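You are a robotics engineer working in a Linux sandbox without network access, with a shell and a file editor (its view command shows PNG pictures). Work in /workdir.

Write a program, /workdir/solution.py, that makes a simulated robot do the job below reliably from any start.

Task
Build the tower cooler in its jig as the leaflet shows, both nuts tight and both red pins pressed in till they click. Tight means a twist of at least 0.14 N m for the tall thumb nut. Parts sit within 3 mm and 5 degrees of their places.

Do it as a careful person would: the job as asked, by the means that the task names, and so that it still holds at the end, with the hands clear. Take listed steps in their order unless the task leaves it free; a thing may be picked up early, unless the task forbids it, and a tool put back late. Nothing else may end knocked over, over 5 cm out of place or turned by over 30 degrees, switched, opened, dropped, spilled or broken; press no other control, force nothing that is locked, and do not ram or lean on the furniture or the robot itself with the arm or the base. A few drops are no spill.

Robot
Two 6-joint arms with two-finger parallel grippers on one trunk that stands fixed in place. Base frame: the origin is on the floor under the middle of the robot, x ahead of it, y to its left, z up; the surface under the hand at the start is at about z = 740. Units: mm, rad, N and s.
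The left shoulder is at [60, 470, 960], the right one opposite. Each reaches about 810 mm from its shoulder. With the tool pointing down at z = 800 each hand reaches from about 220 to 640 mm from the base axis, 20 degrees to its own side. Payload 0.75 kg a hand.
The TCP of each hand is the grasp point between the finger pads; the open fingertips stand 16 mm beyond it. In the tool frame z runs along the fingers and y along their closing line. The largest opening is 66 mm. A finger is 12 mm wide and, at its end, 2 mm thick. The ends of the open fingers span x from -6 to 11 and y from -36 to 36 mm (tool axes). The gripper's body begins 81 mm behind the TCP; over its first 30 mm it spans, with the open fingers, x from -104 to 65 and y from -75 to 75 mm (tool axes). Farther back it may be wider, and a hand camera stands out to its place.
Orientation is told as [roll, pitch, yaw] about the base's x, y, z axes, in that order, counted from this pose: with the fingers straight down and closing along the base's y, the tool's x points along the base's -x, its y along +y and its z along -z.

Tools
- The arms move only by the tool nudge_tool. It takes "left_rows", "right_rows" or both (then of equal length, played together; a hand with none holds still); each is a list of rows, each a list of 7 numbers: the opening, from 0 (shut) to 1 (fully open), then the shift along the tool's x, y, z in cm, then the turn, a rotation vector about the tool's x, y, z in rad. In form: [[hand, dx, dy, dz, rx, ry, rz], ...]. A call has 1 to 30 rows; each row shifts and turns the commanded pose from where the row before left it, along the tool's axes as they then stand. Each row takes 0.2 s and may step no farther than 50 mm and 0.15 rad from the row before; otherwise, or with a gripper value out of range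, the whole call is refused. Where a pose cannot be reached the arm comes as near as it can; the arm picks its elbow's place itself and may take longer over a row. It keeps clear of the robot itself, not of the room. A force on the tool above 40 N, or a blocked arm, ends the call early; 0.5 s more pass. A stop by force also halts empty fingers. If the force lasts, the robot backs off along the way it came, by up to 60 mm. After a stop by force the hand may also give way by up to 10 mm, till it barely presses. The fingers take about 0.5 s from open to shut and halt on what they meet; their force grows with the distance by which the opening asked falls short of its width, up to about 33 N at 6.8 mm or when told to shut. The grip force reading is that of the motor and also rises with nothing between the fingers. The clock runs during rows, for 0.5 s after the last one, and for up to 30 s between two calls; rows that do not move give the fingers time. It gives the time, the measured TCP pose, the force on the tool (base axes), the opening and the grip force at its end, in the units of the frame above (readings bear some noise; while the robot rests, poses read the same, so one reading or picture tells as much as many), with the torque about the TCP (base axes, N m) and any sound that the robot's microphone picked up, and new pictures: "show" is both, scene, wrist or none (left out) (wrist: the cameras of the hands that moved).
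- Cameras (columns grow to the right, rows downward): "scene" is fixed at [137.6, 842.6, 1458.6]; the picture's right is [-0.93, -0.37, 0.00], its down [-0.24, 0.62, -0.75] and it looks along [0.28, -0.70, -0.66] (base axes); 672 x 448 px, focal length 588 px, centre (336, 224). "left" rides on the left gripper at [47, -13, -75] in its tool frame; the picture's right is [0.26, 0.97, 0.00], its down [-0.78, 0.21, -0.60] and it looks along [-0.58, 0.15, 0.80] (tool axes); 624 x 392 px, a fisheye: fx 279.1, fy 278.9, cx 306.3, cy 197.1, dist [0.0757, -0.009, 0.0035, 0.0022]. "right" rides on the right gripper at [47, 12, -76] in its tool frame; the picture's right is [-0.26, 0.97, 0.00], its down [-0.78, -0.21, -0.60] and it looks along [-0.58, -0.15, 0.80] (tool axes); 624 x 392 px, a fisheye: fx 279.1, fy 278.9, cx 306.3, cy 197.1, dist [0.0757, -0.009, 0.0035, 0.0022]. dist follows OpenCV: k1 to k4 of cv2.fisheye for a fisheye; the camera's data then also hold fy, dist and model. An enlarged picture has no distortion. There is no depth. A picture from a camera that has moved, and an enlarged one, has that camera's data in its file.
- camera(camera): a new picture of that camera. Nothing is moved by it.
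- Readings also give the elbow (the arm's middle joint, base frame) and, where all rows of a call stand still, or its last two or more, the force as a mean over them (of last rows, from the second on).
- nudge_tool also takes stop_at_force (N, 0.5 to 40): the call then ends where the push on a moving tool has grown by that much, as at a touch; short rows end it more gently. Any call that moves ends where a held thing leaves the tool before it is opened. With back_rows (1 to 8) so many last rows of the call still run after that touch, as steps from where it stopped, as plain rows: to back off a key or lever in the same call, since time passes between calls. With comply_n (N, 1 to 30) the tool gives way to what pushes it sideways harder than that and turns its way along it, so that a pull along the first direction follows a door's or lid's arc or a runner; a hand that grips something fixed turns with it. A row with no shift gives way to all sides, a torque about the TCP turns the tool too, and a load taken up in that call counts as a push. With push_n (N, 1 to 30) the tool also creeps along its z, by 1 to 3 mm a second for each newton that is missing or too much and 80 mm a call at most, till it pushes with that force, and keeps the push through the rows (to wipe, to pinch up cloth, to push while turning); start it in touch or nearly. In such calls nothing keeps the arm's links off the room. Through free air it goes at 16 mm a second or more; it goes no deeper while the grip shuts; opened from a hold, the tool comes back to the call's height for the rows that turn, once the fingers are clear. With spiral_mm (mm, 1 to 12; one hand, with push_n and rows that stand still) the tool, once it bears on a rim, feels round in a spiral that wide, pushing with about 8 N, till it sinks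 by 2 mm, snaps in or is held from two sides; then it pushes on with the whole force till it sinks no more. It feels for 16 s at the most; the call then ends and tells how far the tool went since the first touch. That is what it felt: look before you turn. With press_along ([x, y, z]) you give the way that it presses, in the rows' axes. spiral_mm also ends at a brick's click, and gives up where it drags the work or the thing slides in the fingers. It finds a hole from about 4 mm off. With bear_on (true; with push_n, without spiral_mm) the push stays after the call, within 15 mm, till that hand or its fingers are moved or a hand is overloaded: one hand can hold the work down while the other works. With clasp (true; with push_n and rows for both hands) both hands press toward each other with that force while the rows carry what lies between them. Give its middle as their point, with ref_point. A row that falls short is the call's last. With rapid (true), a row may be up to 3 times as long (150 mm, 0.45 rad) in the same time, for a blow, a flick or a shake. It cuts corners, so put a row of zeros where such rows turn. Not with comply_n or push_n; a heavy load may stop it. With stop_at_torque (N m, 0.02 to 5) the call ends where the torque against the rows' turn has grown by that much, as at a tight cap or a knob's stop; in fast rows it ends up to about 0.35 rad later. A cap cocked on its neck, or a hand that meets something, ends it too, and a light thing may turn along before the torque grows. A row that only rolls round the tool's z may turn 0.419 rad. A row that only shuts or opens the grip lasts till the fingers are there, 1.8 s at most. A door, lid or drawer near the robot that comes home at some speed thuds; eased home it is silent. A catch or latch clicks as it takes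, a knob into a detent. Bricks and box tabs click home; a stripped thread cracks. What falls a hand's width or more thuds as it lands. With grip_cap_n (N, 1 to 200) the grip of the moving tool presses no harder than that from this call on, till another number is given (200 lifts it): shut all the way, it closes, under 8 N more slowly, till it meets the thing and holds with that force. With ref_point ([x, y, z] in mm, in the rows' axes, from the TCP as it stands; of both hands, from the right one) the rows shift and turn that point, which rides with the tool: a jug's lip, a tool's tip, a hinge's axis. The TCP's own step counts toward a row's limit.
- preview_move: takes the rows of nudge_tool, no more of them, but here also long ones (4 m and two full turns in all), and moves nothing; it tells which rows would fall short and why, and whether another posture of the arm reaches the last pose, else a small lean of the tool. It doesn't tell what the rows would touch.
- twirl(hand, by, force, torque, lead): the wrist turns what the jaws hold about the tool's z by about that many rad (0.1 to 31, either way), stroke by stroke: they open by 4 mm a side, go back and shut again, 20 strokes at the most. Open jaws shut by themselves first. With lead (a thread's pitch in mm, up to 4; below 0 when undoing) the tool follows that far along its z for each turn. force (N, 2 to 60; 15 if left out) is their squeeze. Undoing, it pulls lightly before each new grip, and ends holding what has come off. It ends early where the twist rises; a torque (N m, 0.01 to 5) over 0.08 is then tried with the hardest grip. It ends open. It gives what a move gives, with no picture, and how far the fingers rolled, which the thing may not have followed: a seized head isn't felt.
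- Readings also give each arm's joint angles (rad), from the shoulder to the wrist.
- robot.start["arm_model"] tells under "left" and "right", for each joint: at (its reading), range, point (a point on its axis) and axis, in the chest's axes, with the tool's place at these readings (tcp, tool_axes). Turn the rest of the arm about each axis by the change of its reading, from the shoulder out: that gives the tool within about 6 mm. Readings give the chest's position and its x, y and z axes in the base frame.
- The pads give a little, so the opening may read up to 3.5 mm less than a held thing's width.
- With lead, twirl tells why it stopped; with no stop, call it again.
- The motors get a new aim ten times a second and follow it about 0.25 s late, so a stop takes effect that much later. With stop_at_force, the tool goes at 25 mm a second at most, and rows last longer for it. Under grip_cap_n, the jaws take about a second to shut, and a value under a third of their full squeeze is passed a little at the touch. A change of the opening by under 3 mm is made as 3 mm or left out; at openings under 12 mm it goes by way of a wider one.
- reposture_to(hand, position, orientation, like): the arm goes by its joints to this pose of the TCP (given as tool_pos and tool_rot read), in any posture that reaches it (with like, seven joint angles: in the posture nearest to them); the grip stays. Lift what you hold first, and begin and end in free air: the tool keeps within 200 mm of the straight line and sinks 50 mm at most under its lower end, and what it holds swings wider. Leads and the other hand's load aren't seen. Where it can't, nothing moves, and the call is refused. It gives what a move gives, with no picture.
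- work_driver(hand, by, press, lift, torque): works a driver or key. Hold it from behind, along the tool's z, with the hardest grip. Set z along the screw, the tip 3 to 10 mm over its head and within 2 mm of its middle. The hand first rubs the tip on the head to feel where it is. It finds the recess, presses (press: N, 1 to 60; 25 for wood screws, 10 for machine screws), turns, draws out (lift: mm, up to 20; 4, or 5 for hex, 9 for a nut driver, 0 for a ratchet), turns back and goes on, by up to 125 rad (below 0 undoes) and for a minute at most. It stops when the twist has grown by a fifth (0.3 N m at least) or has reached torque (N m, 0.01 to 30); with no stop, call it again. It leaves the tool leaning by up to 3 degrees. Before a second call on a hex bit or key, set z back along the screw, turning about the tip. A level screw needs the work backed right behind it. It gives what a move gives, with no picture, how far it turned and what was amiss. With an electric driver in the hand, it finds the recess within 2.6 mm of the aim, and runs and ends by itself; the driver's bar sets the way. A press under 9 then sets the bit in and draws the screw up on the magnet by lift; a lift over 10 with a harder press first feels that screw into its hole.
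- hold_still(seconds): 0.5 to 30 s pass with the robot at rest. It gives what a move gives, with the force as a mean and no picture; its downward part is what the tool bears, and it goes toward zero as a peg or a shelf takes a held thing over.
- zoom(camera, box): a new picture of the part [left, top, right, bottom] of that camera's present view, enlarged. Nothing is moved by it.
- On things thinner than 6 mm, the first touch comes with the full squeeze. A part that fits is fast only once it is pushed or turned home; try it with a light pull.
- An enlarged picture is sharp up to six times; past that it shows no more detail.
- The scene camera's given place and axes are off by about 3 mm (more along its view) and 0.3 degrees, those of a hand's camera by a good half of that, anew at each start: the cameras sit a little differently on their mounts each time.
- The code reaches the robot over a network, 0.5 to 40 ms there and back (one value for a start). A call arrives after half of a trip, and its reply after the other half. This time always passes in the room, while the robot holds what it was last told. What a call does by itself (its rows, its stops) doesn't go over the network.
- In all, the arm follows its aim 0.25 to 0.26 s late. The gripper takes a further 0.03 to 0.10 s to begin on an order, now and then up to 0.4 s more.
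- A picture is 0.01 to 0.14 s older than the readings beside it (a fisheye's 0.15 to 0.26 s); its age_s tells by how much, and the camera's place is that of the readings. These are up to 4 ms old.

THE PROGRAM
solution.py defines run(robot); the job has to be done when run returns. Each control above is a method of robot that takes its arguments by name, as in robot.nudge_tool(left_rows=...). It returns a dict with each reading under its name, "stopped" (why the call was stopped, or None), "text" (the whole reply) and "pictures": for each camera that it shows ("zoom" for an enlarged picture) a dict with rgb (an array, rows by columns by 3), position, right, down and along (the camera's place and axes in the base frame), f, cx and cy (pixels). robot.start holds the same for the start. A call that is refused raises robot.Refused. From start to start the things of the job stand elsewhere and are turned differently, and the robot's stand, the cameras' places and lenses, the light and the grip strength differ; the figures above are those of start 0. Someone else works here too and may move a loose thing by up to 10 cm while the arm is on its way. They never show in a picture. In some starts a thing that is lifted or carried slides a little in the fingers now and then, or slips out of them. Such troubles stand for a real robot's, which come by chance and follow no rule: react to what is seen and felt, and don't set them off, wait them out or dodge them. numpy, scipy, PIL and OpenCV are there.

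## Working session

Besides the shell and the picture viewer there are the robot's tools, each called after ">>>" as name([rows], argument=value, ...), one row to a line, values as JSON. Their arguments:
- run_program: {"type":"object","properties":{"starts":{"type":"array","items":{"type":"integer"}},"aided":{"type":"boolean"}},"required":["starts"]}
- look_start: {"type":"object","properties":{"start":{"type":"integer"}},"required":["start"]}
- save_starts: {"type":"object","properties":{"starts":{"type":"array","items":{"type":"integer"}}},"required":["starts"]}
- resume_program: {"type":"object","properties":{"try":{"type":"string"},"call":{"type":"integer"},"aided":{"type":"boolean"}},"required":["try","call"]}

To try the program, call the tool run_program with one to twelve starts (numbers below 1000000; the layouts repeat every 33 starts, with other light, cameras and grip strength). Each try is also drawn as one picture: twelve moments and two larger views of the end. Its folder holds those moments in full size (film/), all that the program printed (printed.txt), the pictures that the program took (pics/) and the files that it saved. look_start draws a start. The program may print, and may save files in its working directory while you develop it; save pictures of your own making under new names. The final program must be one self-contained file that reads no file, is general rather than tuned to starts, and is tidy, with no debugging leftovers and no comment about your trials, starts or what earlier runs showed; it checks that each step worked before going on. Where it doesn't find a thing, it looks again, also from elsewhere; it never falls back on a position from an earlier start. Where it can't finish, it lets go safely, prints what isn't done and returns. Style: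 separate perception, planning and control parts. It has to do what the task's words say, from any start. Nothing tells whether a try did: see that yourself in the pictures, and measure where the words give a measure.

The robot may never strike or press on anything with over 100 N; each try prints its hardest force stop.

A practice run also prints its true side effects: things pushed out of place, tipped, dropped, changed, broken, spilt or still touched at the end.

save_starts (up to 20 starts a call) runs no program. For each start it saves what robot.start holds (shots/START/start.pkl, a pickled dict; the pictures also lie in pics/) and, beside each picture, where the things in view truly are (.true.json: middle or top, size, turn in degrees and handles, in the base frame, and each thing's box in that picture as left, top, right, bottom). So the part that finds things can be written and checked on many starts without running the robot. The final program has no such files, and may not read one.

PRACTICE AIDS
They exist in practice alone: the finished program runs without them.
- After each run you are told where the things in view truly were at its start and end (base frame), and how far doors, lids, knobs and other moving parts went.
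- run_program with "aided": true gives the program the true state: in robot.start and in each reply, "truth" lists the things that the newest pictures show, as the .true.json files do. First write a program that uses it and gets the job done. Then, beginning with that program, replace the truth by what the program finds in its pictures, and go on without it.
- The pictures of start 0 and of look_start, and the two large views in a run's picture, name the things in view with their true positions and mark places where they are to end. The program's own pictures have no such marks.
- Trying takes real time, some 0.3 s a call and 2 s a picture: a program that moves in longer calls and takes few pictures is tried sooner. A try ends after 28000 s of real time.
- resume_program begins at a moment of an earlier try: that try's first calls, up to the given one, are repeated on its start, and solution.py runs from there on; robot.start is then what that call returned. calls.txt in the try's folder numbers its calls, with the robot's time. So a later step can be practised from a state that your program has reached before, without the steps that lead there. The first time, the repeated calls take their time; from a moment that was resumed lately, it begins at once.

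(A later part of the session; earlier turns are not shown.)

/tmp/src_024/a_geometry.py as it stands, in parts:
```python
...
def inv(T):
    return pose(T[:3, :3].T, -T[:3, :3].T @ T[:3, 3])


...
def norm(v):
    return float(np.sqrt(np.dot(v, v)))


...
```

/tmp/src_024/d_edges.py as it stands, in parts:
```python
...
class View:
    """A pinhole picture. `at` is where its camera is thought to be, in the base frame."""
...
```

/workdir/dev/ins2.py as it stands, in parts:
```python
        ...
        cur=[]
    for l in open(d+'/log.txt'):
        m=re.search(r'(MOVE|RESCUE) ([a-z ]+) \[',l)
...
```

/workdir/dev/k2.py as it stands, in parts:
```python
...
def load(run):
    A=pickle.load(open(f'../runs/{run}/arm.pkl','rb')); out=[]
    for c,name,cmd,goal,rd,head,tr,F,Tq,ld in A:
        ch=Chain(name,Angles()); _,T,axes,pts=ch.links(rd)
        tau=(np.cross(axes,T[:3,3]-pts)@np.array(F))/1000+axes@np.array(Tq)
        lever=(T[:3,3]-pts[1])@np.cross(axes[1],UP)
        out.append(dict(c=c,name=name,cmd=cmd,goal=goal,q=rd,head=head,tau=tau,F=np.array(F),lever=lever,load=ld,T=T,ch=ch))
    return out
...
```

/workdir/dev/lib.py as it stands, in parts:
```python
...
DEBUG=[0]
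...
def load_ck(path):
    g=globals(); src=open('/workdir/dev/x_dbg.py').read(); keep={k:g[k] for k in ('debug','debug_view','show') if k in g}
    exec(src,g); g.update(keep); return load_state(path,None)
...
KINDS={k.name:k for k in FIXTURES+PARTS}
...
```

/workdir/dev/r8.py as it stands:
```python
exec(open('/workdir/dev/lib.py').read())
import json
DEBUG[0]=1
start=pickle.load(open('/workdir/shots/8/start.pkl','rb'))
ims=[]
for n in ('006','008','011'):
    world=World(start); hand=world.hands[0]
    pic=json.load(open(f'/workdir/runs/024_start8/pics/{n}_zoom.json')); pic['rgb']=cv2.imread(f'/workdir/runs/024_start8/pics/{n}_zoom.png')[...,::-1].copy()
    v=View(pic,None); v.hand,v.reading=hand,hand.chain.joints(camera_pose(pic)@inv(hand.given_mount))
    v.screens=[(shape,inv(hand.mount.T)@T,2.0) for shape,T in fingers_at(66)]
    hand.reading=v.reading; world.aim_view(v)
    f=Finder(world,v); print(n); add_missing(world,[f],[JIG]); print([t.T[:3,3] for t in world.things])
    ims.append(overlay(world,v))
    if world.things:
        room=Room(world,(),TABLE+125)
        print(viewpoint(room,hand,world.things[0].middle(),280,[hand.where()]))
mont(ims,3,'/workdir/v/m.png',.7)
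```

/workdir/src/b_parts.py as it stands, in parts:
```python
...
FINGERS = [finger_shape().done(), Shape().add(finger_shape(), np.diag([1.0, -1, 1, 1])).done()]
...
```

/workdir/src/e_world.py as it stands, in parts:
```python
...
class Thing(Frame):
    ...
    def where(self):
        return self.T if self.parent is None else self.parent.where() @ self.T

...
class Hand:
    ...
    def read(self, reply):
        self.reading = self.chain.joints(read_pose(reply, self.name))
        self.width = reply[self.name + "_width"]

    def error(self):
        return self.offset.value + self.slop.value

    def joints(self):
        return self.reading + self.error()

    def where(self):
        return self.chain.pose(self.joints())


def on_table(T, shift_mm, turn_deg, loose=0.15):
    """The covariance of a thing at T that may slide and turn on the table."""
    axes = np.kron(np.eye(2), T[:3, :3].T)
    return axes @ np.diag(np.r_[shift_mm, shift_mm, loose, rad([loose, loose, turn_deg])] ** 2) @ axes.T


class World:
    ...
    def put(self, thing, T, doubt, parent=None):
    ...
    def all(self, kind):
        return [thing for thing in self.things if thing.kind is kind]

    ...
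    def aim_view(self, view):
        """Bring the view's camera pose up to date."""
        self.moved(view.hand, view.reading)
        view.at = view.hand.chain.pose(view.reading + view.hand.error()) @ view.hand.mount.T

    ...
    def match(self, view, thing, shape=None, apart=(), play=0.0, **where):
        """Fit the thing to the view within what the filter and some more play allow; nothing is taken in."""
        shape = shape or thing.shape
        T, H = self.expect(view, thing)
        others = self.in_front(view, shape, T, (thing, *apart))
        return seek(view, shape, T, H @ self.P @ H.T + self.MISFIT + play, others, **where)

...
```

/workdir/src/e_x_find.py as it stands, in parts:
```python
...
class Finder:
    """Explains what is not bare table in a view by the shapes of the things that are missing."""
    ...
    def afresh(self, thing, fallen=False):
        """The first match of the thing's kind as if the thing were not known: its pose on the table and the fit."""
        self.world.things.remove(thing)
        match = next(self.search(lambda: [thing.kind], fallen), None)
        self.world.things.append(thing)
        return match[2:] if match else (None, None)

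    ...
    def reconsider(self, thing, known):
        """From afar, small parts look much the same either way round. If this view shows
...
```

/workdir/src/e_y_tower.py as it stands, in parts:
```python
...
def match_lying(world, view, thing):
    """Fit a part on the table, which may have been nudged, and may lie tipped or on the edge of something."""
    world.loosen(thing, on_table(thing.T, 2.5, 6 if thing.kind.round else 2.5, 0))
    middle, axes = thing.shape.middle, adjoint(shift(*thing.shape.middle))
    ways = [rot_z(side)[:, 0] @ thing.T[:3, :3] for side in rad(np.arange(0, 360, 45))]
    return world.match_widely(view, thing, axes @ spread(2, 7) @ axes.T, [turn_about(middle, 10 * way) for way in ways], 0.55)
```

```bash
cd /workdir; cat src/d_edges.py src/e_x_find.py
```

```text
# =====================================================================================
# Perception: fitting shapes to the edges of a picture
# =====================================================================================

class View:
    """A pinhole picture. `at` is where its camera is thought to be, in the base frame."""

    BINS = 8

    def __init__(self, picture, at):
        self.rgb = picture["rgb"]
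        self.f, self.centre = picture["f"], np.array([picture["cx"], picture["cy"]]) - 0.5
        self.size = np.array(self.rgb.shape[1::-1])
        self.at = at
        self.screens = []
        self.tone = cv2.GaussianBlur(np.sqrt((self.rgb.astype(np.float32) + 6) / 261), (0, 0), 0.8)
        self._maps = {}

    def pixels(self, points):
        """Where points, given in the camera's axes, show."""
        return points[..., :2] / np.maximum(points[..., 2:], 1.0) * self.f + self.centre

    def project(self, points):
        return self.pixels(carry(inv(self.at), points))

    def inside(self, uv, border=3):
        return ((uv > border) & (uv < self.size - 1 - border)).all(-1)

    def on_level(self, uv, z):
        """The point at height z that shows at the pixel."""
        ray = np.insert((np.asarray(uv, float) - self.centre) / self.f, 2, 1.0, axis=-1) @ self.at[:3, :3].T
        return self.at[:3, 3] + ray * (z - self.at[2, 3]) / np.minimum(ray[..., 2:], -0.05)

    def edge_maps(self, scale):
        """For each edge direction, how clearly such an edge passes near each coarse pixel."""
        if scale not in self._maps:
            tone = cv2.resize(self.tone, None, fx=1 / scale, fy=1 / scale, interpolation=cv2.INTER_AREA)
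            gx, gy = (cv2.Sobel(tone, cv2.CV_32F, *d, scale=1 / 8) for d in ((1, 0), (0, 1)))
            c, s = (gx * gx - gy * gy).sum(2), 2 * (gx * gy).sum(2)
            power = np.hypot(c, s) + 1e-9
            clear = power / (power + 0.035 ** 2)
            maps = []
            for a in np.arange(self.BINS) * 2 * np.pi / self.BINS:
                agree = np.maximum((c * np.float32(np.cos(a)) + s * np.float32(np.sin(a))) / power, 0)
                response = cv2.GaussianBlur(clear * agree ** 3, (0, 0), 0.8)
                maps.append(response - 0.6 * cv2.GaussianBlur(response, (0, 0), 4))
            self._maps[scale] = np.array(maps)
        return self._maps[scale]


def edge_samples(view, shape, T, others=(), count=500, pitch=3.0):
    """Points on the shape's visible outline (its own axes), their pixels and the edge normals.

    T is the shape's pose in the camera's axes; `others` lists (shape, pose, margin) in those axes."""
    eye = inv(T)[:3, 3]
    pieces = shape.outline(eye)
    ends = carry(T, pieces)
    length = np.linalg.norm(np.diff(view.pixels(ends), axis=1)[:, 0], axis=1)
    length = np.minimum(length, 1500) * (ends[..., 2].min(1) > 15)
    total = np.cumsum(length)
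    marks = np.arange(0.5, total[-1], max(pitch, total[-1] / (3 * count)))
    index = np.searchsorted(total, marks)
    t = 1 - (total[index] - marks) / length[index]
    along = pieces[index, 1] - pieces[index, 0]
    points = pieces[index, 0] + t[:, None] * along
    seen = carry(T, points)
    uv = view.pixels(seen)
    keep = np.flatnonzero(view.inside(uv))
    keep = keep[~shape.hides(eye, points[keep])]
    for other, U, margin in (*view.screens, *others):
        if len(keep):
            back = inv(U)
            keep = keep[~other.hides(back[:3, 3], carry(back, seen[keep]), margin)]
    if len(keep) > count:
        keep = keep[np.linspace(0, len(keep) - 1, count).astype(int)]
    tangent = unit(view.pixels(carry(T, points[keep] + 0.01 * unit(along[keep]))) - uv[keep])
    return points[keep], uv[keep], tangent[:, ::-1] * (1, -1)


def edge_peaks(view, uv, normals, reach, most=4):
    """The offsets and strengths of the clearest edges across each sample."""
    offsets = np.arange(-reach - 2, reach + 3, dtype=float)
    profile = 0
    for side in (-1.3, 0, 1.3):
        at = (uv + side * normals[:, ::-1] * (1, -1))[:, None] + offsets[:, None] * normals[:, None]
        profile = profile + cv2.remap(view.tone, at.astype(np.float32), None, cv2.INTER_LINEAR,
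                                      borderMode=cv2.BORDER_REPLICATE)
    slope = np.linalg.norm(profile[:, 2:] - profile[:, :-2], axis=2) / 6
    before, here, after = slope[:, :-2], slope[:, 1:-1], slope[:, 2:]
    strength = np.where((here > before) & (here >= after), here, 0)
    place = offsets[2:-2] + np.clip(0.5 * (before - after) / np.minimum(before - 2 * here + after, -1e-6), -.5, .5)
    best = np.argsort(-strength, axis=1)[:, :most]
    strength = np.take_along_axis(strength, best, 1) ** 2
    return np.take_along_axis(place, best, 1), strength / (strength + 0.02 ** 2)


def edge_slopes(view, T, points, normals):
    """How far each sample moves across its edge for a small step of the shape."""
    seen = carry(T, points)
    g = np.c_[normals, -(normals * seen[:, :2]).sum(1) / seen[:, 2]] * view.f / seen[:, 2:] @ T[:3, :3]
    return np.c_[g, np.cross(points, g)]


class Fit:
    """A fitted pose in the camera's axes, what the picture tells of it, and how well it matches."""

    def __init__(self, T, info=None, score=0.0, samples=0):
        self.T, self.score, self.samples = T, score, samples
        self.info = np.zeros((6, 6)) if info is None else info


def fit_edges(view, shape, T, doubt, others=(), reach=8, prior=None):
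    """Move the shape from T, within the covariance `doubt`, till its outline lies on the picture's edges."""
    prior = T if prior is None else prior
    pull = np.linalg.inv(doubt)
    for window in [r for r in (24, 12, 6) if r < 1.5 * reach] + [3]:
        points, uv, normals = edge_samples(view, shape, T, others)
        if len(points) < 12:
            return Fit(T)
        place, strength = edge_peaks(view, uv, normals, window + 1)
        for sigma in window * np.array([0.6, 0.45, 0.33, 0.25, 0.25]):
            moved = ((view.pixels(carry(T, points)) - uv) * normals).sum(1)
            miss = place - moved[:, None]
            weight = strength * np.exp(-0.5 * (miss / sigma) ** 2)
            share = weight / (weight.sum(1, keepdims=True) + 0.15)
            J = edge_slopes(view, T, points, normals)
            trust = min(1.0, 60 / len(points)) / max(sigma, 0.75) ** 2
            info = J.T @ (J * share.sum(1)[:, None]) * trust
            push = J.T @ (share * miss).sum(1) * trust
            T = T @ step(np.linalg.solve(info + pull, push - pull @ gap(prior, T)))
    return Fit(T, info, float((strength * np.exp(-0.5 * (miss / 1.1) ** 2)).max(1).mean()), len(points))


def slide_match(view, uv, normals, reach, scale):
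    """The best shift of the samples within reach (pixels) on the coarse edge maps, and its score."""
    maps = view.edge_maps(scale)
    r = int(np.ceil(reach / scale))
    bins = np.round(np.arctan2(normals[:, 1], normals[:, 0]) * view.BINS / np.pi).astype(int) % view.BINS
    xy = np.round((uv + 0.5) / scale - 0.5).astype(int)
    lo, hi = xy.min(0) - r, xy.max(0) + r + 1
    size = np.array(maps.shape[:0:-1])
    a, b = np.maximum(lo, 0), np.minimum(hi, size)
    patch = np.zeros((view.BINS, *(hi - lo)[::-1]), np.float32)
    patch[:, a[1] - lo[1]:b[1] - lo[1], a[0] - lo[0]:b[0] - lo[0]] = maps[:, a[1]:b[1], a[0]:b[0]]
    windows = np.lib.stride_tricks.sliding_window_view(patch, (2 * r + 1, 2 * r + 1), (1, 2))
    total = windows[bins, xy[:, 1] - lo[1] - r, xy[:, 0] - lo[0] - r].mean(0)
    row, col = np.unravel_index(total.argmax(), total.shape)
    return np.array([col - r, row - r]) * scale, float(total[row, col])


def seek(view, shape, T, doubt, others=(), start=None, most=200):
    """Find the shape within the covariance about T: coarsely first, up to `most` pixels from the start."""
    start = T if start is None else start
    points, uv, normals = edge_samples(view, shape, start, others, 200)
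    if len(points) < 12:
        return Fit(T)
    J = edge_slopes(view, start, points, normals)
    reach = min(3 * np.sqrt(np.percentile(np.einsum("ij,jk,ik->i", J, doubt, J), 90)), most)
    if reach > 8:
        slide, _ = slide_match(view, uv, normals, reach, 2 if reach < 30 else 4)
        weight = 20 / len(points)
        start = start @ step(np.linalg.solve(weight * J.T @ J + np.linalg.inv(doubt), weight * J.T @ (normals @ slide)))
    return fit_edges(view, shape, start, doubt, others, min(reach, 12), T)


# =====================================================================================
# Perception: finding things whose place is not known
# =====================================================================================

class Colours:
    """Sorts a view's pixels by comparing them with the blue of the bare table."""

    def __init__(self, view):
        r, g, b = np.moveaxis(np.log(cv2.GaussianBlur(view.rgb.astype(np.float32), (0, 0), 1.1) + 10), 2, 0)
        blue, green = b - r, g - r
        bluish = (green > 0.25 * blue) & (green < 0.9 * blue + 0.03)
        likely = bluish & (blue > 0.17) & (b > np.log(70))
        hue, light = (np.median(blue[likely]), np.median(b[likely])) if likely.mean() > 0.02 else (0.45, np.log(160))
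        self.light = np.maximum(r, b) - light
        self.warmth = -blue
        self.red = (green < -0.45) & (b - g > 0.4 * green)
        self.tab = (blue > hue + 0.4) & (b - g > 0.36) & (self.light > -0.9)
        self.bare = bluish & (blue > 0.36 * hue) & (self.light > -1.25) & ~self.tab
        self.dark = (self.light < -0.3) & ~self.bare
        self.glare = r > np.log(255)
        self.white = 0.03 + 0.35 * (0.5 - hue)

    def suit(self, kind, at):
        """Whether the pixels have the colours of this kind of thing."""
        red, dark, warm = self.red[at].mean(), self.dark[at].mean(), (self.warmth[at] > self.white + 0.25).mean()
        if kind is PIN:
            return red > 0.35
        if kind is FAN:
            return dark > 0.2 and self.tab[at].mean() > 0.015
        if kind in (RACK, BLOCK):
            return dark > 0.35 and warm < (0.7 if kind is RACK else 0.4)
        if kind in PLATES:
            return True
        if kind in (BASE, PIPE):
            return warm > 0.1 or self.glare[at].mean() > 0.3
        return red < 0.2 and warm < 0.2 and dark < 0.6


def silhouette(view, shape, T, grow=0, mask=None):
    """The pixels that the shape covers; T is its pose in the camera's axes."""
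    mask = np.zeros(view.rgb.shape[:2], np.uint8) if mask is None else mask
    for corners in shape.hulls:
        seen = carry(T, corners)
        if seen[:, 2].max() > 5:
            outline = cv2.convexHull(np.clip(view.pixels(seen), -2e4, 2e4).round().astype(np.int32))
            cv2.fillConvexPoly(mask, outline, 1)
            if grow:
                cv2.polylines(mask, [outline], True, 1, 2 * grow)
    return mask


def swell(mask, pixels):
    return cv2.dilate(mask, cv2.getStructuringElement(cv2.MORPH_ELLIPSE, (2 * pixels + 1,) * 2))


class Finder:
    """Explains what is not bare table in a view by the shapes of the things that are missing."""

    def __init__(self, world, view):
        self.world, self.view, self.colours = world, view, Colours(view)
        self.fingers = np.zeros(view.rgb.shape[:2], np.uint8)
        for shape, T, _ in view.screens:
            silhouette(view, shape, T, 8, self.fingers)
        bare = cv2.morphologyEx(self.colours.bare.astype(np.uint8) & ~self.fingers, cv2.MORPH_OPEN, np.ones((9, 9)))
        _, labels, stats, _ = cv2.connectedComponentsWithStats(bare)
        self.open_table = bare & (stats[labels, cv2.CC_STAT_AREA] > 4000)
        self.table, self.tried = np.zeros_like(bare), []
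        if self.open_table.any():
            cv2.fillConvexPoly(self.table, cv2.convexHull(cv2.findNonZero(self.open_table)), 1)

    def explained(self, apart=None):
        mask = self.fingers.copy()
        for thing in self.world.things:
            if thing is not apart and (thing.parent is self.view.hand or not isinstance(thing.parent, Hand)):
                silhouette(self.view, thing.shape, self.world.expect(self.view, thing)[0], 4, mask)
        return mask

    def blobs(self, known):
        """Each unexplained patch: its pixels, its middle and the square of its width in mm."""
        view = self.view
        rest = (~self.colours.bare & (known == 0) & (self.table > 0)).astype(np.uint8)
        rest = cv2.morphologyEx(rest, cv2.MORPH_OPEN, np.ones((4, 4)))
        count, labels = cv2.connectedComponents(swell(rest, 3))
        found = []
        for label in range(1, count):
            uv = np.argwhere((labels == label) & (rest > 0))[:, ::-1]
            ray = np.r_[(uv.mean(0) - view.centre) / view.f, 1]
            away = norm(view.on_level(uv.mean(0), TABLE + 10) - view.at[:3, 3])
            area = len(uv) * (away / view.f) ** 2 / norm(ray) ** 3
            if area > 60 and away < 800:
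                found.append((uv, area))
        return sorted(found, key=lambda blob: -blob[1])

    def judge(self, kind, T, fit, known):
        """How well a fit does by its edges, by what it covers and by what lies around it."""
        view, colours = self.view, self.colours
        inside = silhouette(view, kind.shape, T)
        shown = (inside > 0) & (known == 0)
        if shown.sum() < max(0.5 * inside.sum(), 30) or view.inside(view.pixels(carry(T, kind.shape.cloud))).mean() < 0.8:
            return 0.0
        around = (swell(inside, 8) > swell(inside, 3)) & (known == 0) & (self.table > 0)
        filled = 1 - colours.bare[shown].mean()
        alone = colours.bare[around].mean() if around.any() else 0.0
        if not colours.suit(kind, shown):
            return 0.0
        return fit.score * min(1.0, filled / 0.7) ** 2 * min(1.0, 0.6 + 0.5 * alone)

    def slid(self, shape, rest, spot, yaw, reach):
        """Slide the shape, turned by yaw, over the table; `reach` counts in the shape's radii."""
        view = self.view
        size = shape.radius * view.f / max(carry(inv(view.at), spot)[2], 50)
        W = pose(rot_z(yaw), spot - rot_z(yaw) @ carry(rest, shape.middle)) @ rest
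        _, at, normals = edge_samples(view, shape, inv(view.at) @ W, count=90)
        if len(at) < 12:
            return -1.0, spot, yaw, W
        slide, score = slide_match(view, at, normals, np.clip(reach * size, 6, 140), 2 if size < 45 else 4 if size < 120 else 8)
        moved = view.on_level(view.project(spot) + slide, spot[2])
        return score, moved, yaw, shift(*(moved - spot)) @ W

    def guesses(self, kind, rest, uv):
        """The most promising poses of the kind on the patch."""
        shape, upright = kind.shape, abs(rest[2, 2]) > 0.99
        turns = 1 if kind.round and upright else 24 // len(kind.twins) if upright else 24
        points = self.view.on_level(uv[::7], TABLE + carry(rest, shape.middle)[2])
        spot = (np.percentile(points, 10, axis=0) + np.percentile(points, 90, axis=0)) / 2
        reach = max(0.45, 0.5 * np.ptp(points, axis=0).max() / shape.radius - 0.5)
        coarse = [self.slid(shape, rest, spot, rad(15) * k, reach) for k in range(turns)]
        fine = [max((self.slid(shape, rest, at, yaw + rad(more), 0.15) for more in (-5, 0, 5)), key=lambda g: g[0])
                for _, at, yaw, _ in sorted(coarse, key=lambda g: -g[0])[:4]]
        fine.sort(key=lambda g: -g[0])
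        return [W for score, _, _, W in fine[:3] if score > max(0.75 * fine[0][0], 0)]

    def best_on(self, uv, area, kinds, known, fallen):
        """The best explanation of a patch: its merit, the kind, its guessed pose and the fit."""
        view, best = self.view, (0.0, None, None, None)
        patch = np.zeros(known.shape, bool)
        patch[uv[:, 1], uv[:, 0]] = True
        for kind in kinds:
            if not 0.12 < area / kind.shape.radius ** 2 < 8:
                continue
            for rest in kind.rests if fallen else kind.rests[:1]:
                for W in self.guesses(kind, rest, uv):
                    T = inv(view.at) @ W
                    doubt = self.world.camera_doubt(view, T) + on_table(W, 4, 8)
                    others = self.world.in_front(view, kind.shape, T)
                    fit, reach = Fit(T), max(6, 0.15 * kind.shape.radius * view.f / T[2, 3])
                    for _ in range(3 if kind is JIG else 1):
                        fit = fit_edges(view, kind.shape, fit.T, doubt, others, reach)
                    merit = self.judge(kind, fit.T, fit, known)
                    covered = silhouette(view, kind.shape, fit.T, 3)[patch].mean()
                    merit *= min(1.0, 0.45 + 0.7 * covered)
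                    if merit > best[0]:
                        best = merit, kind, W, fit
        return best

    def search(self, wanted, fallen=False):
        """Go through the patches not yet tried, the largest first, and yield the best match of each."""
        while wanted():
            self.world.aim_view(self.view)
            known = self.explained()
            fresh = [(uv, area) for uv, area in self.blobs(known) if not any(
                norm(uv.mean(0) - at) < 6 and 0.8 < area / size < 1.25 and set(wanted()) <= kinds
                for at, size, kinds in self.tried)]
            if not fresh:
                return
            uv, area = fresh[0]
            self.tried.append((uv.mean(0), area, set(wanted())))
            merit, kind, W, fit = self.best_on(uv, area, wanted(), known, fallen)
            if kind and merit > 0.15: debug('blob', uv.mean(0).round(), round(area), kind, round(merit, 2), round(fit.score, 2), W[:2, 3].round())
            if merit > (0.55 if kind is JIG else 0.5 if kind in PLATES else 0.33):
                yield merit, kind, W, fit

    def shown(self, shape, W, apart=None):
        """The pixels that the shape would cover and nothing else explains; None if too little of it would show."""
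        self.world.aim_view(self.view)
        T = inv(self.view.at) @ W
        seen = carry(T, shape.cloud[::5])
        if seen[:, 2].min() < 30 or self.view.inside(self.view.pixels(seen)).mean() < 0.7:
            return None
        inside = silhouette(self.view, shape, T) > 0
        shown = inside & (self.explained(apart) == 0)
        return shown if shown.sum() > max(0.5 * inside.sum(), 30) else None

    def bareness(self, shape, W, apart=None):
        """How much of what the shape would cover shows bare table; None if too little of it would show."""
        shown = self.shown(shape, W, apart)
        return None if shown is None else self.colours.bare[shown].mean()

    def note_tint(self, thing):
        shown, colours = self.shown(thing.shape, thing.T, thing), self.colours
        if shown is not None:
            thing.tints.append((np.median(colours.light[shown]), np.percentile(colours.warmth[shown], 70) - colours.white))

    def afresh(self, thing, fallen=False):
        """The first match of the thing's kind as if the thing were not known: its pose on the table and the fit."""
        self.world.things.remove(thing)
        match = next(self.search(lambda: [thing.kind], fallen), None)
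        self.world.things.append(thing)
        return match[2:] if match else (None, None)

    def rejoin(self, thing):
        """Find a known thing that a badly known camera shows far from where it is expected."""
        world, view, fit = self.world, self.view, self.afresh(thing)[1]
        if fit:
            expected = world.expect(view, thing)[0]
            start = min((fit.T @ twin for twin in thing.kind.twins), key=lambda T: norm(gap(expected, T)[3:]))
            world.accept(view, thing, world.match(view, thing, start=start, most=6))
        return fit is not None

    def reconsider(self, thing, known):
        """From afar, small parts look much the same either way round. If this view shows
        the thing lying otherwise than in the known fit, enter that; gives whether it does."""
        W, fit = self.afresh(thing, True)
        debug("second opinion", round(known.score, 2), fit and (round(fit.score, 2), np.degrees(np.arccos(min(fit.T[:3, 2] @ known.T[:3, 2], 1))).round(), norm(fit.T[:3, 3] - known.T[:3, 3]).round()))
        if fit is None or fit.score < known.score + 0.03 or fit.T[:3, 2] @ known.T[:3, 2] > np.cos(rad(25)):
            return False
        self.world.accept(self.view, self.world.put(thing, W, on_table(W, 50, 30)), fit)
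        return True


PIPE_IN_SLOT = spread((0.7, 0.4, 0.2), (0.4, 1.2, 1.0))


def add_missing(world, finders, kinds, fallen=False):
    """Add the missing things of these kinds: clear matches at once, then the best of the doubtful ones.

    Every plate is first taken for an aluminium pack."""
    def wanted():
        groups = [PLATES if kind in PLATES else (kind,) for kind in kinds if kind not in (COPPER_PACK, COVER)]
        return [group[len(group) // 2] for group in groups if sum(kind.count - len(world.all(kind)) for kind in group) > 0]

    def add(finder, kind, W, fit):
        thing = world.put(Thing(kind, W), W, on_table(W, 50, 30))
        world.accept(finder.view, thing, fit)
        if kind is RACK:
            for x in RACK_PLACES:
                world.put(Thing(PIPE, pose()), shift(x, 0, 4), PIPE_IN_SLOT, thing)
        for other in finders:
            if other is not finder and other.bareness(kind.shape, thing.T, thing) is not None:
                world.observe(other.view, thing, 0.5)

    def stands(finder, kind, W):
        if kind not in wanted() or finder.bareness(kind.shape, W) is None:
            return False
        return all((other.bareness(kind.shape, W) or 0) < 0.8 for other in finders)

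    doubtful = []
    while True:
        for finder in finders:
            for merit, *match in finder.search(wanted, fallen):
                if merit > 0.6:
                    add(finder, *match)
                else:
                    doubtful.append((merit, finder, *match))
        doubtful.sort(key=lambda entry: entry[0])
        while doubtful and not stands(*doubtful[-1][1:4]):
            doubtful.pop()
        if not doubtful:
            return
        add(*doubtful.pop()[1:])


def sort_plates(world, finders):
    """Tell the loose plates apart by their colours in all views so far: in a single one, they may glare or be shaded."""
    looks = {COPPER_PACK: (-0.1, 0.4), ALUMINIUM_PACK: (0, -0.05), COVER: (-1, 0)}
    loose = [thing for thing in world.things if thing.kind in PLATES and thing.parent is None]
    kinds = [kind for kind in PLATES for _ in range(kind.count - sum(thing not in loose for thing in world.all(kind)))]
    costs = np.zeros((len(loose), len(kinds)))
    for thing, row in zip(loose, costs):
        for finder in finders:
            finder.note_tint(thing)
        light, warmth = np.transpose(thing.tints or [looks[thing.kind]])
        look = np.array([np.clip(light, -1, 0).mean(), min(warmth.max(), 0.4)])
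        row[:] = [norm((look - looks[kind]) * (1, 2.5)) ** 2 for kind in kinds]
    for thing, index in zip(loose, linear_sum_assignment(costs)[1]):
        if thing.kind is not kinds[index]: debug("plate", thing.T[:2, 3].round(), thing.kind, "->", kinds[index], np.round(thing.tints, 1).tolist())
        thing.kind = kinds[index]


def add_pipes_in_rack(world, finders):
    """Add the missing pipes that a view shows in the rack's free slots."""
    for rack, x, finder in itertools.product(world.all(RACK), RACK_PLACES, finders):
        taken = [pipe.where()[:3, 3] for pipe in world.all(PIPE)]
        if len(taken) < PIPE.count and all(norm(place - carry(rack.T, (x, 0, 4))) > 15 for place in taken):
            pipe = world.put(Thing(PIPE, pose()), shift(x, 0, 4), PIPE_IN_SLOT, rack)
            fit = world.observe(finder.view, pipe, 0.5)
            if fit.score < 0.5 or fit.samples < 100:
                world.forget(pipe)


class TableMap:
    """A chart of where the bare table has been seen, and where something else."""

    CELL, CORNER, SIZE = 5.0, np.array([100.0, -900.0]), (190, 360)

    def __init__(self):
        self.bare, self.seen, self.inland = np.zeros(self.SIZE, bool), np.zeros(self.SIZE, bool), np.zeros(self.SIZE)
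        self.points = np.dstack([*(np.indices(self.SIZE) * self.CELL + self.CORNER[:, None, None]), np.full(self.SIZE, TABLE)])

    def add(self, finder):
        view = finder.view
        seen = carry(inv(view.at), self.points)
        uv = view.pixels(seen)
        shown = view.inside(uv) & (seen[..., 2] > 50) & (view.at[2, 3] - TABLE > 0.5 * np.linalg.norm(seen, axis=2))
        col, row = uv[shown].round().astype(int).T
        self.bare[shown] |= finder.open_table[row, col] > 0
        self.seen[shown] |= finder.fingers[row, col] == 0
        self.find_rim()

    def find_rim(self):
        """Work out for each cell how far it lies inside the table's rim."""
        top = np.zeros(self.SIZE, np.uint8)
        bare = cv2.morphologyEx(self.bare.astype(np.uint8), cv2.MORPH_OPEN, np.ones((7, 7)))
        if bare.any():
            cv2.fillConvexPoly(top, cv2.convexHull(cv2.findNonZero(bare)), 1)
        self.inland = cv2.distanceTransform(top, cv2.DIST_L2, 3) * self.CELL

    def cells(self, points):
        return tuple(np.clip(((points[..., :2] - self.CORNER) / self.CELL).round().astype(int), 0, np.array(self.SIZE) - 1).T)

    def carries(self, points):
        """Whether the points lie well inside the table's rim."""
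        return self.inland[self.cells(points)].min() > 14

    def leaflet(self):
        """The pose of a wide board's foot, with bare table before and beside it, or None."""
        chart = (self.bare * 1.0 - (self.seen & ~self.bare)).astype(np.float32)
        x, y = np.indices((61, 121)) * self.CELL - np.array([150.0, 300.0])[:, None, None]
        best = 0.0, None
        for yaw in rad(np.arange(-30, 31, 1.5)):
            behind, beside = x * np.cos(yaw) + y * np.sin(yaw), np.abs(y * np.cos(yaw) - x * np.sin(yaw))
            board = (behind > 0) & (behind < 50) & (beside < 211)
            mask = (((behind > -30) & (behind < 25) & (beside < 250) & ~board) * 1.0 - board).astype(np.float32)
            score = cv2.filter2D(chart, -1, mask, borderType=cv2.BORDER_CONSTANT) / np.abs(mask).sum()
            cell = np.unravel_index(score.argmax(), self.SIZE)
            if score[cell] > best[0]:
                best = score[cell], pose(rot_z(yaw), self.points[cell])
        debug('leaflet', best[0])
        return best[1] if best[0] > 0.7 else None
```

```bash
cd /workdir/dev; tail -8 lib.py; cat > t13.py <<'EOF'
exec(open('/workdir/dev/lib.py').read())
import re
DEBUG[0]=0
def show(d): return np.r_[d[:3],np.degrees(d[3:])].round(1)
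def cks(run):
    return [(int(m[1]),int(m[2])) for m in re.finditer(r'CHECKPOINT (\d+) call (\d+)',open(run+'/log.txt').read())]
for s in map(int,sys.argv[1:]):
    run=f'/workdir/runs/024_start{s}'
    for line in open(run+'/log.txt'):
        m=re.match(r'\[(\d+) \d+\] pick fit (thumb nut|red pin)',line)
        if not m: continue
        call=int(m[1]); path=glob.glob(run+'/raw/%04d_pick*.pkl'%call)[0]; rec=pickle.load(open(path,'rb'))
        for n,c in cks(run)[::-1]:
            if c<call:
                try: job=load_ck(run+'/ck_%02d.pkl'%n); break
                except Exception as e: pass
        world=job.world; hand=[h for h in world.hands if h.name==rec['hand']][0]; kind=KINDS[m[2]]
        v=View(dict(rgb=cv2.imdecode(rec['jpg'],1)[...,::-1].copy(),f=rec['f'],cx=rec['centre'][0]+.5,cy=rec['centre'][1]+.5),None)
        hand.mount.T=rec['mount']; hand.slop.value*=0
        v.hand=hand; v.reading=hand.chain.joints(rec['at']@inv(hand.mount.T))-hand.error(); hand.slop_at=v.reading
        v.screens=[(sh,T,2.) for sh,T in zip(FINGERS,rec['screens'])]; world.aim_view(v)
        mine=min([t for t in rec['things'] if t[0]==kind.name],key=lambda t:norm(t[1][:3,3]))
        if mine[2]: continue
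        W=rec['at']@mine[1]
        thing=min(world.all(kind),key=lambda t:norm(t.where()[:3,3]-W[:3,3])); world.put(thing,W,on_table(W,1,2))
        fit=match_lying(world,v,thing); t0=time.process_time()
        print(s,call,kind,'up',W[2,2].round(2),end=' '); DEBUG[0]=0
        W2,f2=Finder(world,v).afresh(thing,True)
        print(round(fit.score,2), f2 and (round(f2.score,2),np.degrees(np.arccos(min(f2.T[:3,2]@fit.T[:3,2],1))).round(),norm(f2.T[:3,3]-fit.T[:3,3]).__round__(),W2[2,2].round(1)),Finder(world,v).reconsider.__name__ and round(time.process_time()-t0,1))
EOF
python3 t13.py 0 1 2 4 5 9 10 16 17; python3 r8.py
```

```text
        cv2.putText(im,p[0],(50,14),0,.5,(0,0,0)); ims.append(im)
    mont(ims,n,fn)
KINDS={k.name:k for k in FIXTURES+PARTS}
def load_raw(path):
    d=pickle.load(open(path,'rb')); c=d['centre']+.5
    v=View(dict(rgb=cv2.imdecode(d['jpg'],1)[...,::-1].copy(),f=d['f'],cx=c[0],cy=c[1]),d['at'])
    v.screens=[(s,T,2.0) for s,T in zip(FINGERS,d['screens'])]; v.things=[(KINDS[n],T,p) for n,T,p in d['things']]; v.mount=d['mount']
    return v
0 196 thumb nut up -0.0 0.57 (0.57, np.float64(0.0), 0, np.float64(0.0)) 0.3
0 305 thumb nut up -0.0 0.34 None 0.3
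0 311 thumb nut up 1.0 0.13 None 0.3
0 317 thumb nut up -0.0 0.62 None 0.3
0 335 thumb nut up -0.0 0.58 (0.57, np.float64(0.0), 0, np.float64(0.0)) 0.3
0 893 red pin up -0.0 0.8 (0.8, np.float64(0.0), 0, np.float64(0.0)) 0.2
0 941 red pin up -0.0 0.78 (0.78, np.float64(0.0), 0, np.float64(0.0)) 0.2
1 227 thumb nut up 0.0 0.75 (0.74, np.float64(0.0), 0, np.float64(0.0)) 0.3
1 322 thumb nut up -0.07 0.64 None 0.3
1 334 thumb nut up -0.08 0.63 None 0.3
1 346 thumb nut up -0.0 0.52 (0.52, np.float64(0.0), 0, np.float64(0.0)) 0.2
1 363 thumb nut up -0.0 0.66 (0.66, np.float64(0.0), 0, np.float64(0.0)) 0.3
1 861 red pin up 0.0 0.85 (0.85, np.float64(0.0), 0, np.float64(0.0)) 0.2
1 891 red pin up -0.0 0.72 (0.72, np.float64(0.0), 0, np.float64(0.0)) 0.2
1 908 red pin up 0.0 0.84 (0.84, np.float64(0.0), 0, np.float64(0.0)) 0.2
2 198 thumb nut up 0.0 0.19 None 0.3
2 207 thumb nut up 0.0 0.47 (0.42, np.float64(2.0), 1, np.float64(0.0)) 0.3
2 217 thumb nut up -0.01 0.48 (0.43, np.float64(3.0), 1, np.float64(0.0)) 0.3
2 226 thumb nut up -0.03 0.52 (0.53, np.float64(1.0), 0, np.float64(0.0)) 0.3
2 314 thumb nut up -0.01 0.56 (0.56, np.float64(0.0), 0, np.float64(0.0)) 0.3
2 331 thumb nut up -0.0 0.6 (0.59, np.float64(0.0), 0, np.float64(0.0)) 0.2
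2 396 thumb nut up -0.0 0.56 (0.56, np.float64(0.0), 0, np.float64(0.0)) 0.3
2 413 thumb nut up 1.0 0.35 None 0.3
2 1302 red pin up 0.0 0.72 (0.72, np.float64(0.0), 0, np.float64(0.0)) 0.2
2 1347 red pin up -0.0 0.8 (0.8, np.float64(0.0), 0, np.float64(0.0)) 0.2
4 189 thumb nut up -0.0 0.03 None 0.1
4 197 thumb nut up 0.0 0.55 (0.55, np.float64(0.0), 0, np.float64(0.0)) 0.2
4 310 thumb nut up 0.0 0.61 (0.61, np.float64(0.0), 0, np.float64(0.0)) 0.3
4 779 red pin up -0.0 0.67 (0.67, np.float64(0.0), 0, np.float64(0.0)) 0.2
4 798 red pin up 0.0 0.77 (0.77, np.float64(0.0), 0, np.float64(0.0)) 0.2
4 845 red pin up -0.0 0.71 (0.71, np.float64(0.0), 0, np.float64(0.0)) 0.2
4 863 red pin up 0.0 0.78 (0.77, np.float64(0.0), 0, np.float64(0.0)) 0.2
5 194 thumb nut up 0.0 0.43 None 0.3
5 299 thumb nut up -0.0 0.71 (0.71, np.float64(0.0), 0, np.float64(0.0)) 0.2
5 314 thumb nut up 0.15 0.58 None 0.3
5 328 thumb nut up 0.18 0.61 (0.44, np.float64(12.0), 6, np.float64(0.0)) 0.2
5 343 thumb nut up 0.14 0.59 (0.35, np.float64(9.0), 5, np.float64(0.0)) 0.2
5 360 thumb nut up -0.0 0.62 (0.62, np.float64(0.0), 0, np.float64(0.0)) 0.2
5 801 red pin up -0.0 0.77 (0.77, np.float64(0.0), 0, np.float64(0.0)) 0.2
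5 845 red pin up -0.0 0.76 (0.76, np.float64(0.0), 0, np.float64(0.0)) 0.2
9 197 thumb nut up 0.0 0.58 None 0.3
9 215 thumb nut up -0.0 0.6 (0.59, np.float64(0.0), 0, np.float64(0.0)) 0.3
9 313 thumb nut up -0.0 0.52 (0.52, np.float64(0.0), 0, np.float64(0.0)) 0.3
9 330 thumb nut up -0.0 0.53 None 0.5
9 938 red pin up 0.0 0.69 (0.69, np.float64(0.0), 0, np.float64(0.0)) 0.2
9 978 red pin up 0.0 0.61 (0.61, np.float64(0.0), 0, np.float64(0.0)) 0.2
10 221 thumb nut up -0.0 0.56 (0.56, np.float64(0.0), 0, np.float64(0.0)) 0.3
10 332 thumb nut up 0.0 0.55 (0.56, np.float64(0.0), 0, np.float64(0.0)) 0.3
10 351 thumb nut up 0.13 0.53 None 0.3
10 750 red pin up -0.0 0.68 (0.68, np.float64(0.0), 0, np.float64(0.0)) 0.2
10 767 red pin up -0.0 0.83 (0.83, np.float64(0.0), 0, np.float64(0.0)) 0.2
10 811 red pin up 0.06 0.6 (0.49, np.float64(89.0), 22, np.float64(0.0)) 0.2
10 831 red pin up 0.23 0.5 (0.82, np.float64(167.0), 31, np.float64(0.0)) 0.2
16 231 thumb nut up 0.0 0.53 (0.53, np.float64(0.0), 0, np.float64(0.0)) 0.3
16 367 thumb nut up 0.0 0.58 (0.58, np.float64(0.0), 0, np.float64(0.0)) 0.3
16 384 thumb nut up 0.14 0.66 None 0.3
16 401 thumb nut up 0.08 0.65 None 0.3
16 416 thumb nut up -0.0 0.61 None 0.3
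16 431 thumb nut up -0.0 0.61 (0.53, np.float64(5.0), 3, np.float64(0.0)) 0.3
16 446 thumb nut up -0.0 0.54 (0.54, np.float64(0.0), 0, np.float64(0.0)) 0.2
16 461 thumb nut up 0.0 0.55 (0.55, np.float64(0.0), 0, np.float64(0.0)) 0.2
16 478 thumb nut up 1.0 0.21 (0.58, np.float64(90.0), 23, np.float64(0.0)) 0.2
16 504 thumb nut up 0.0 0.26 (0.51, np.float64(9.0), 2, np.float64(0.0)) 0.2
16 512 thumb nut up -0.0 0.54 (0.54, np.float64(0.0), 0, np.float64(0.0)) 0.2
16 527 thumb nut up 0.0 0.64 (0.64, np.float64(0.0), 0, np.float64(0.0)) 0.3
16 547 thumb nut up 1.0 0.43 None 0.3
16 943 red pin up 0.22 0.5 (0.72, np.float64(167.0), 31, np.float64(0.0)) 0.2
17 236 thumb nut up 0.0 0.55 (0.56, np.float64(0.0), 0, np.float64(0.0)) 0.3
17 343 thumb nut up -0.0 0.53 (0.53, np.float64(0.0), 0, np.float64(0.0)) 0.3
17 362 thumb nut up 0.17 0.52 None 0.3
17 806 red pin up 0.0 0.8 (0.8, np.float64(0.0), 0, np.float64(0.0)) 0.2
17 866 red pin up 0.0 0.86 (0.86, np.float64(0.0), 0, np.float64(0.0)) 0.2
17 884 red pin up 0.0 0.73 (0.73, np.float64(0.0), 0, np.float64(0.0)) 0.2
006
blob [205. 300.] 13841 jig 0.72 0.72 [ 517. -101.]
[array([ 481.28, -163.1 ,  740.  ])]
[0.95 0.66 1.21 0.22 0.6  2.52]
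008
blob [253.  84.] 12830 jig 0.71 0.71 [ 525. -103.]
[array([ 485.72, -165.29,  739.99])]
[0.86 0.83 0.82 0.35 1.   1.59]
011
blob [421. 554.] 5585 jig 0.53 0.53 [867.  31.]
[]
```

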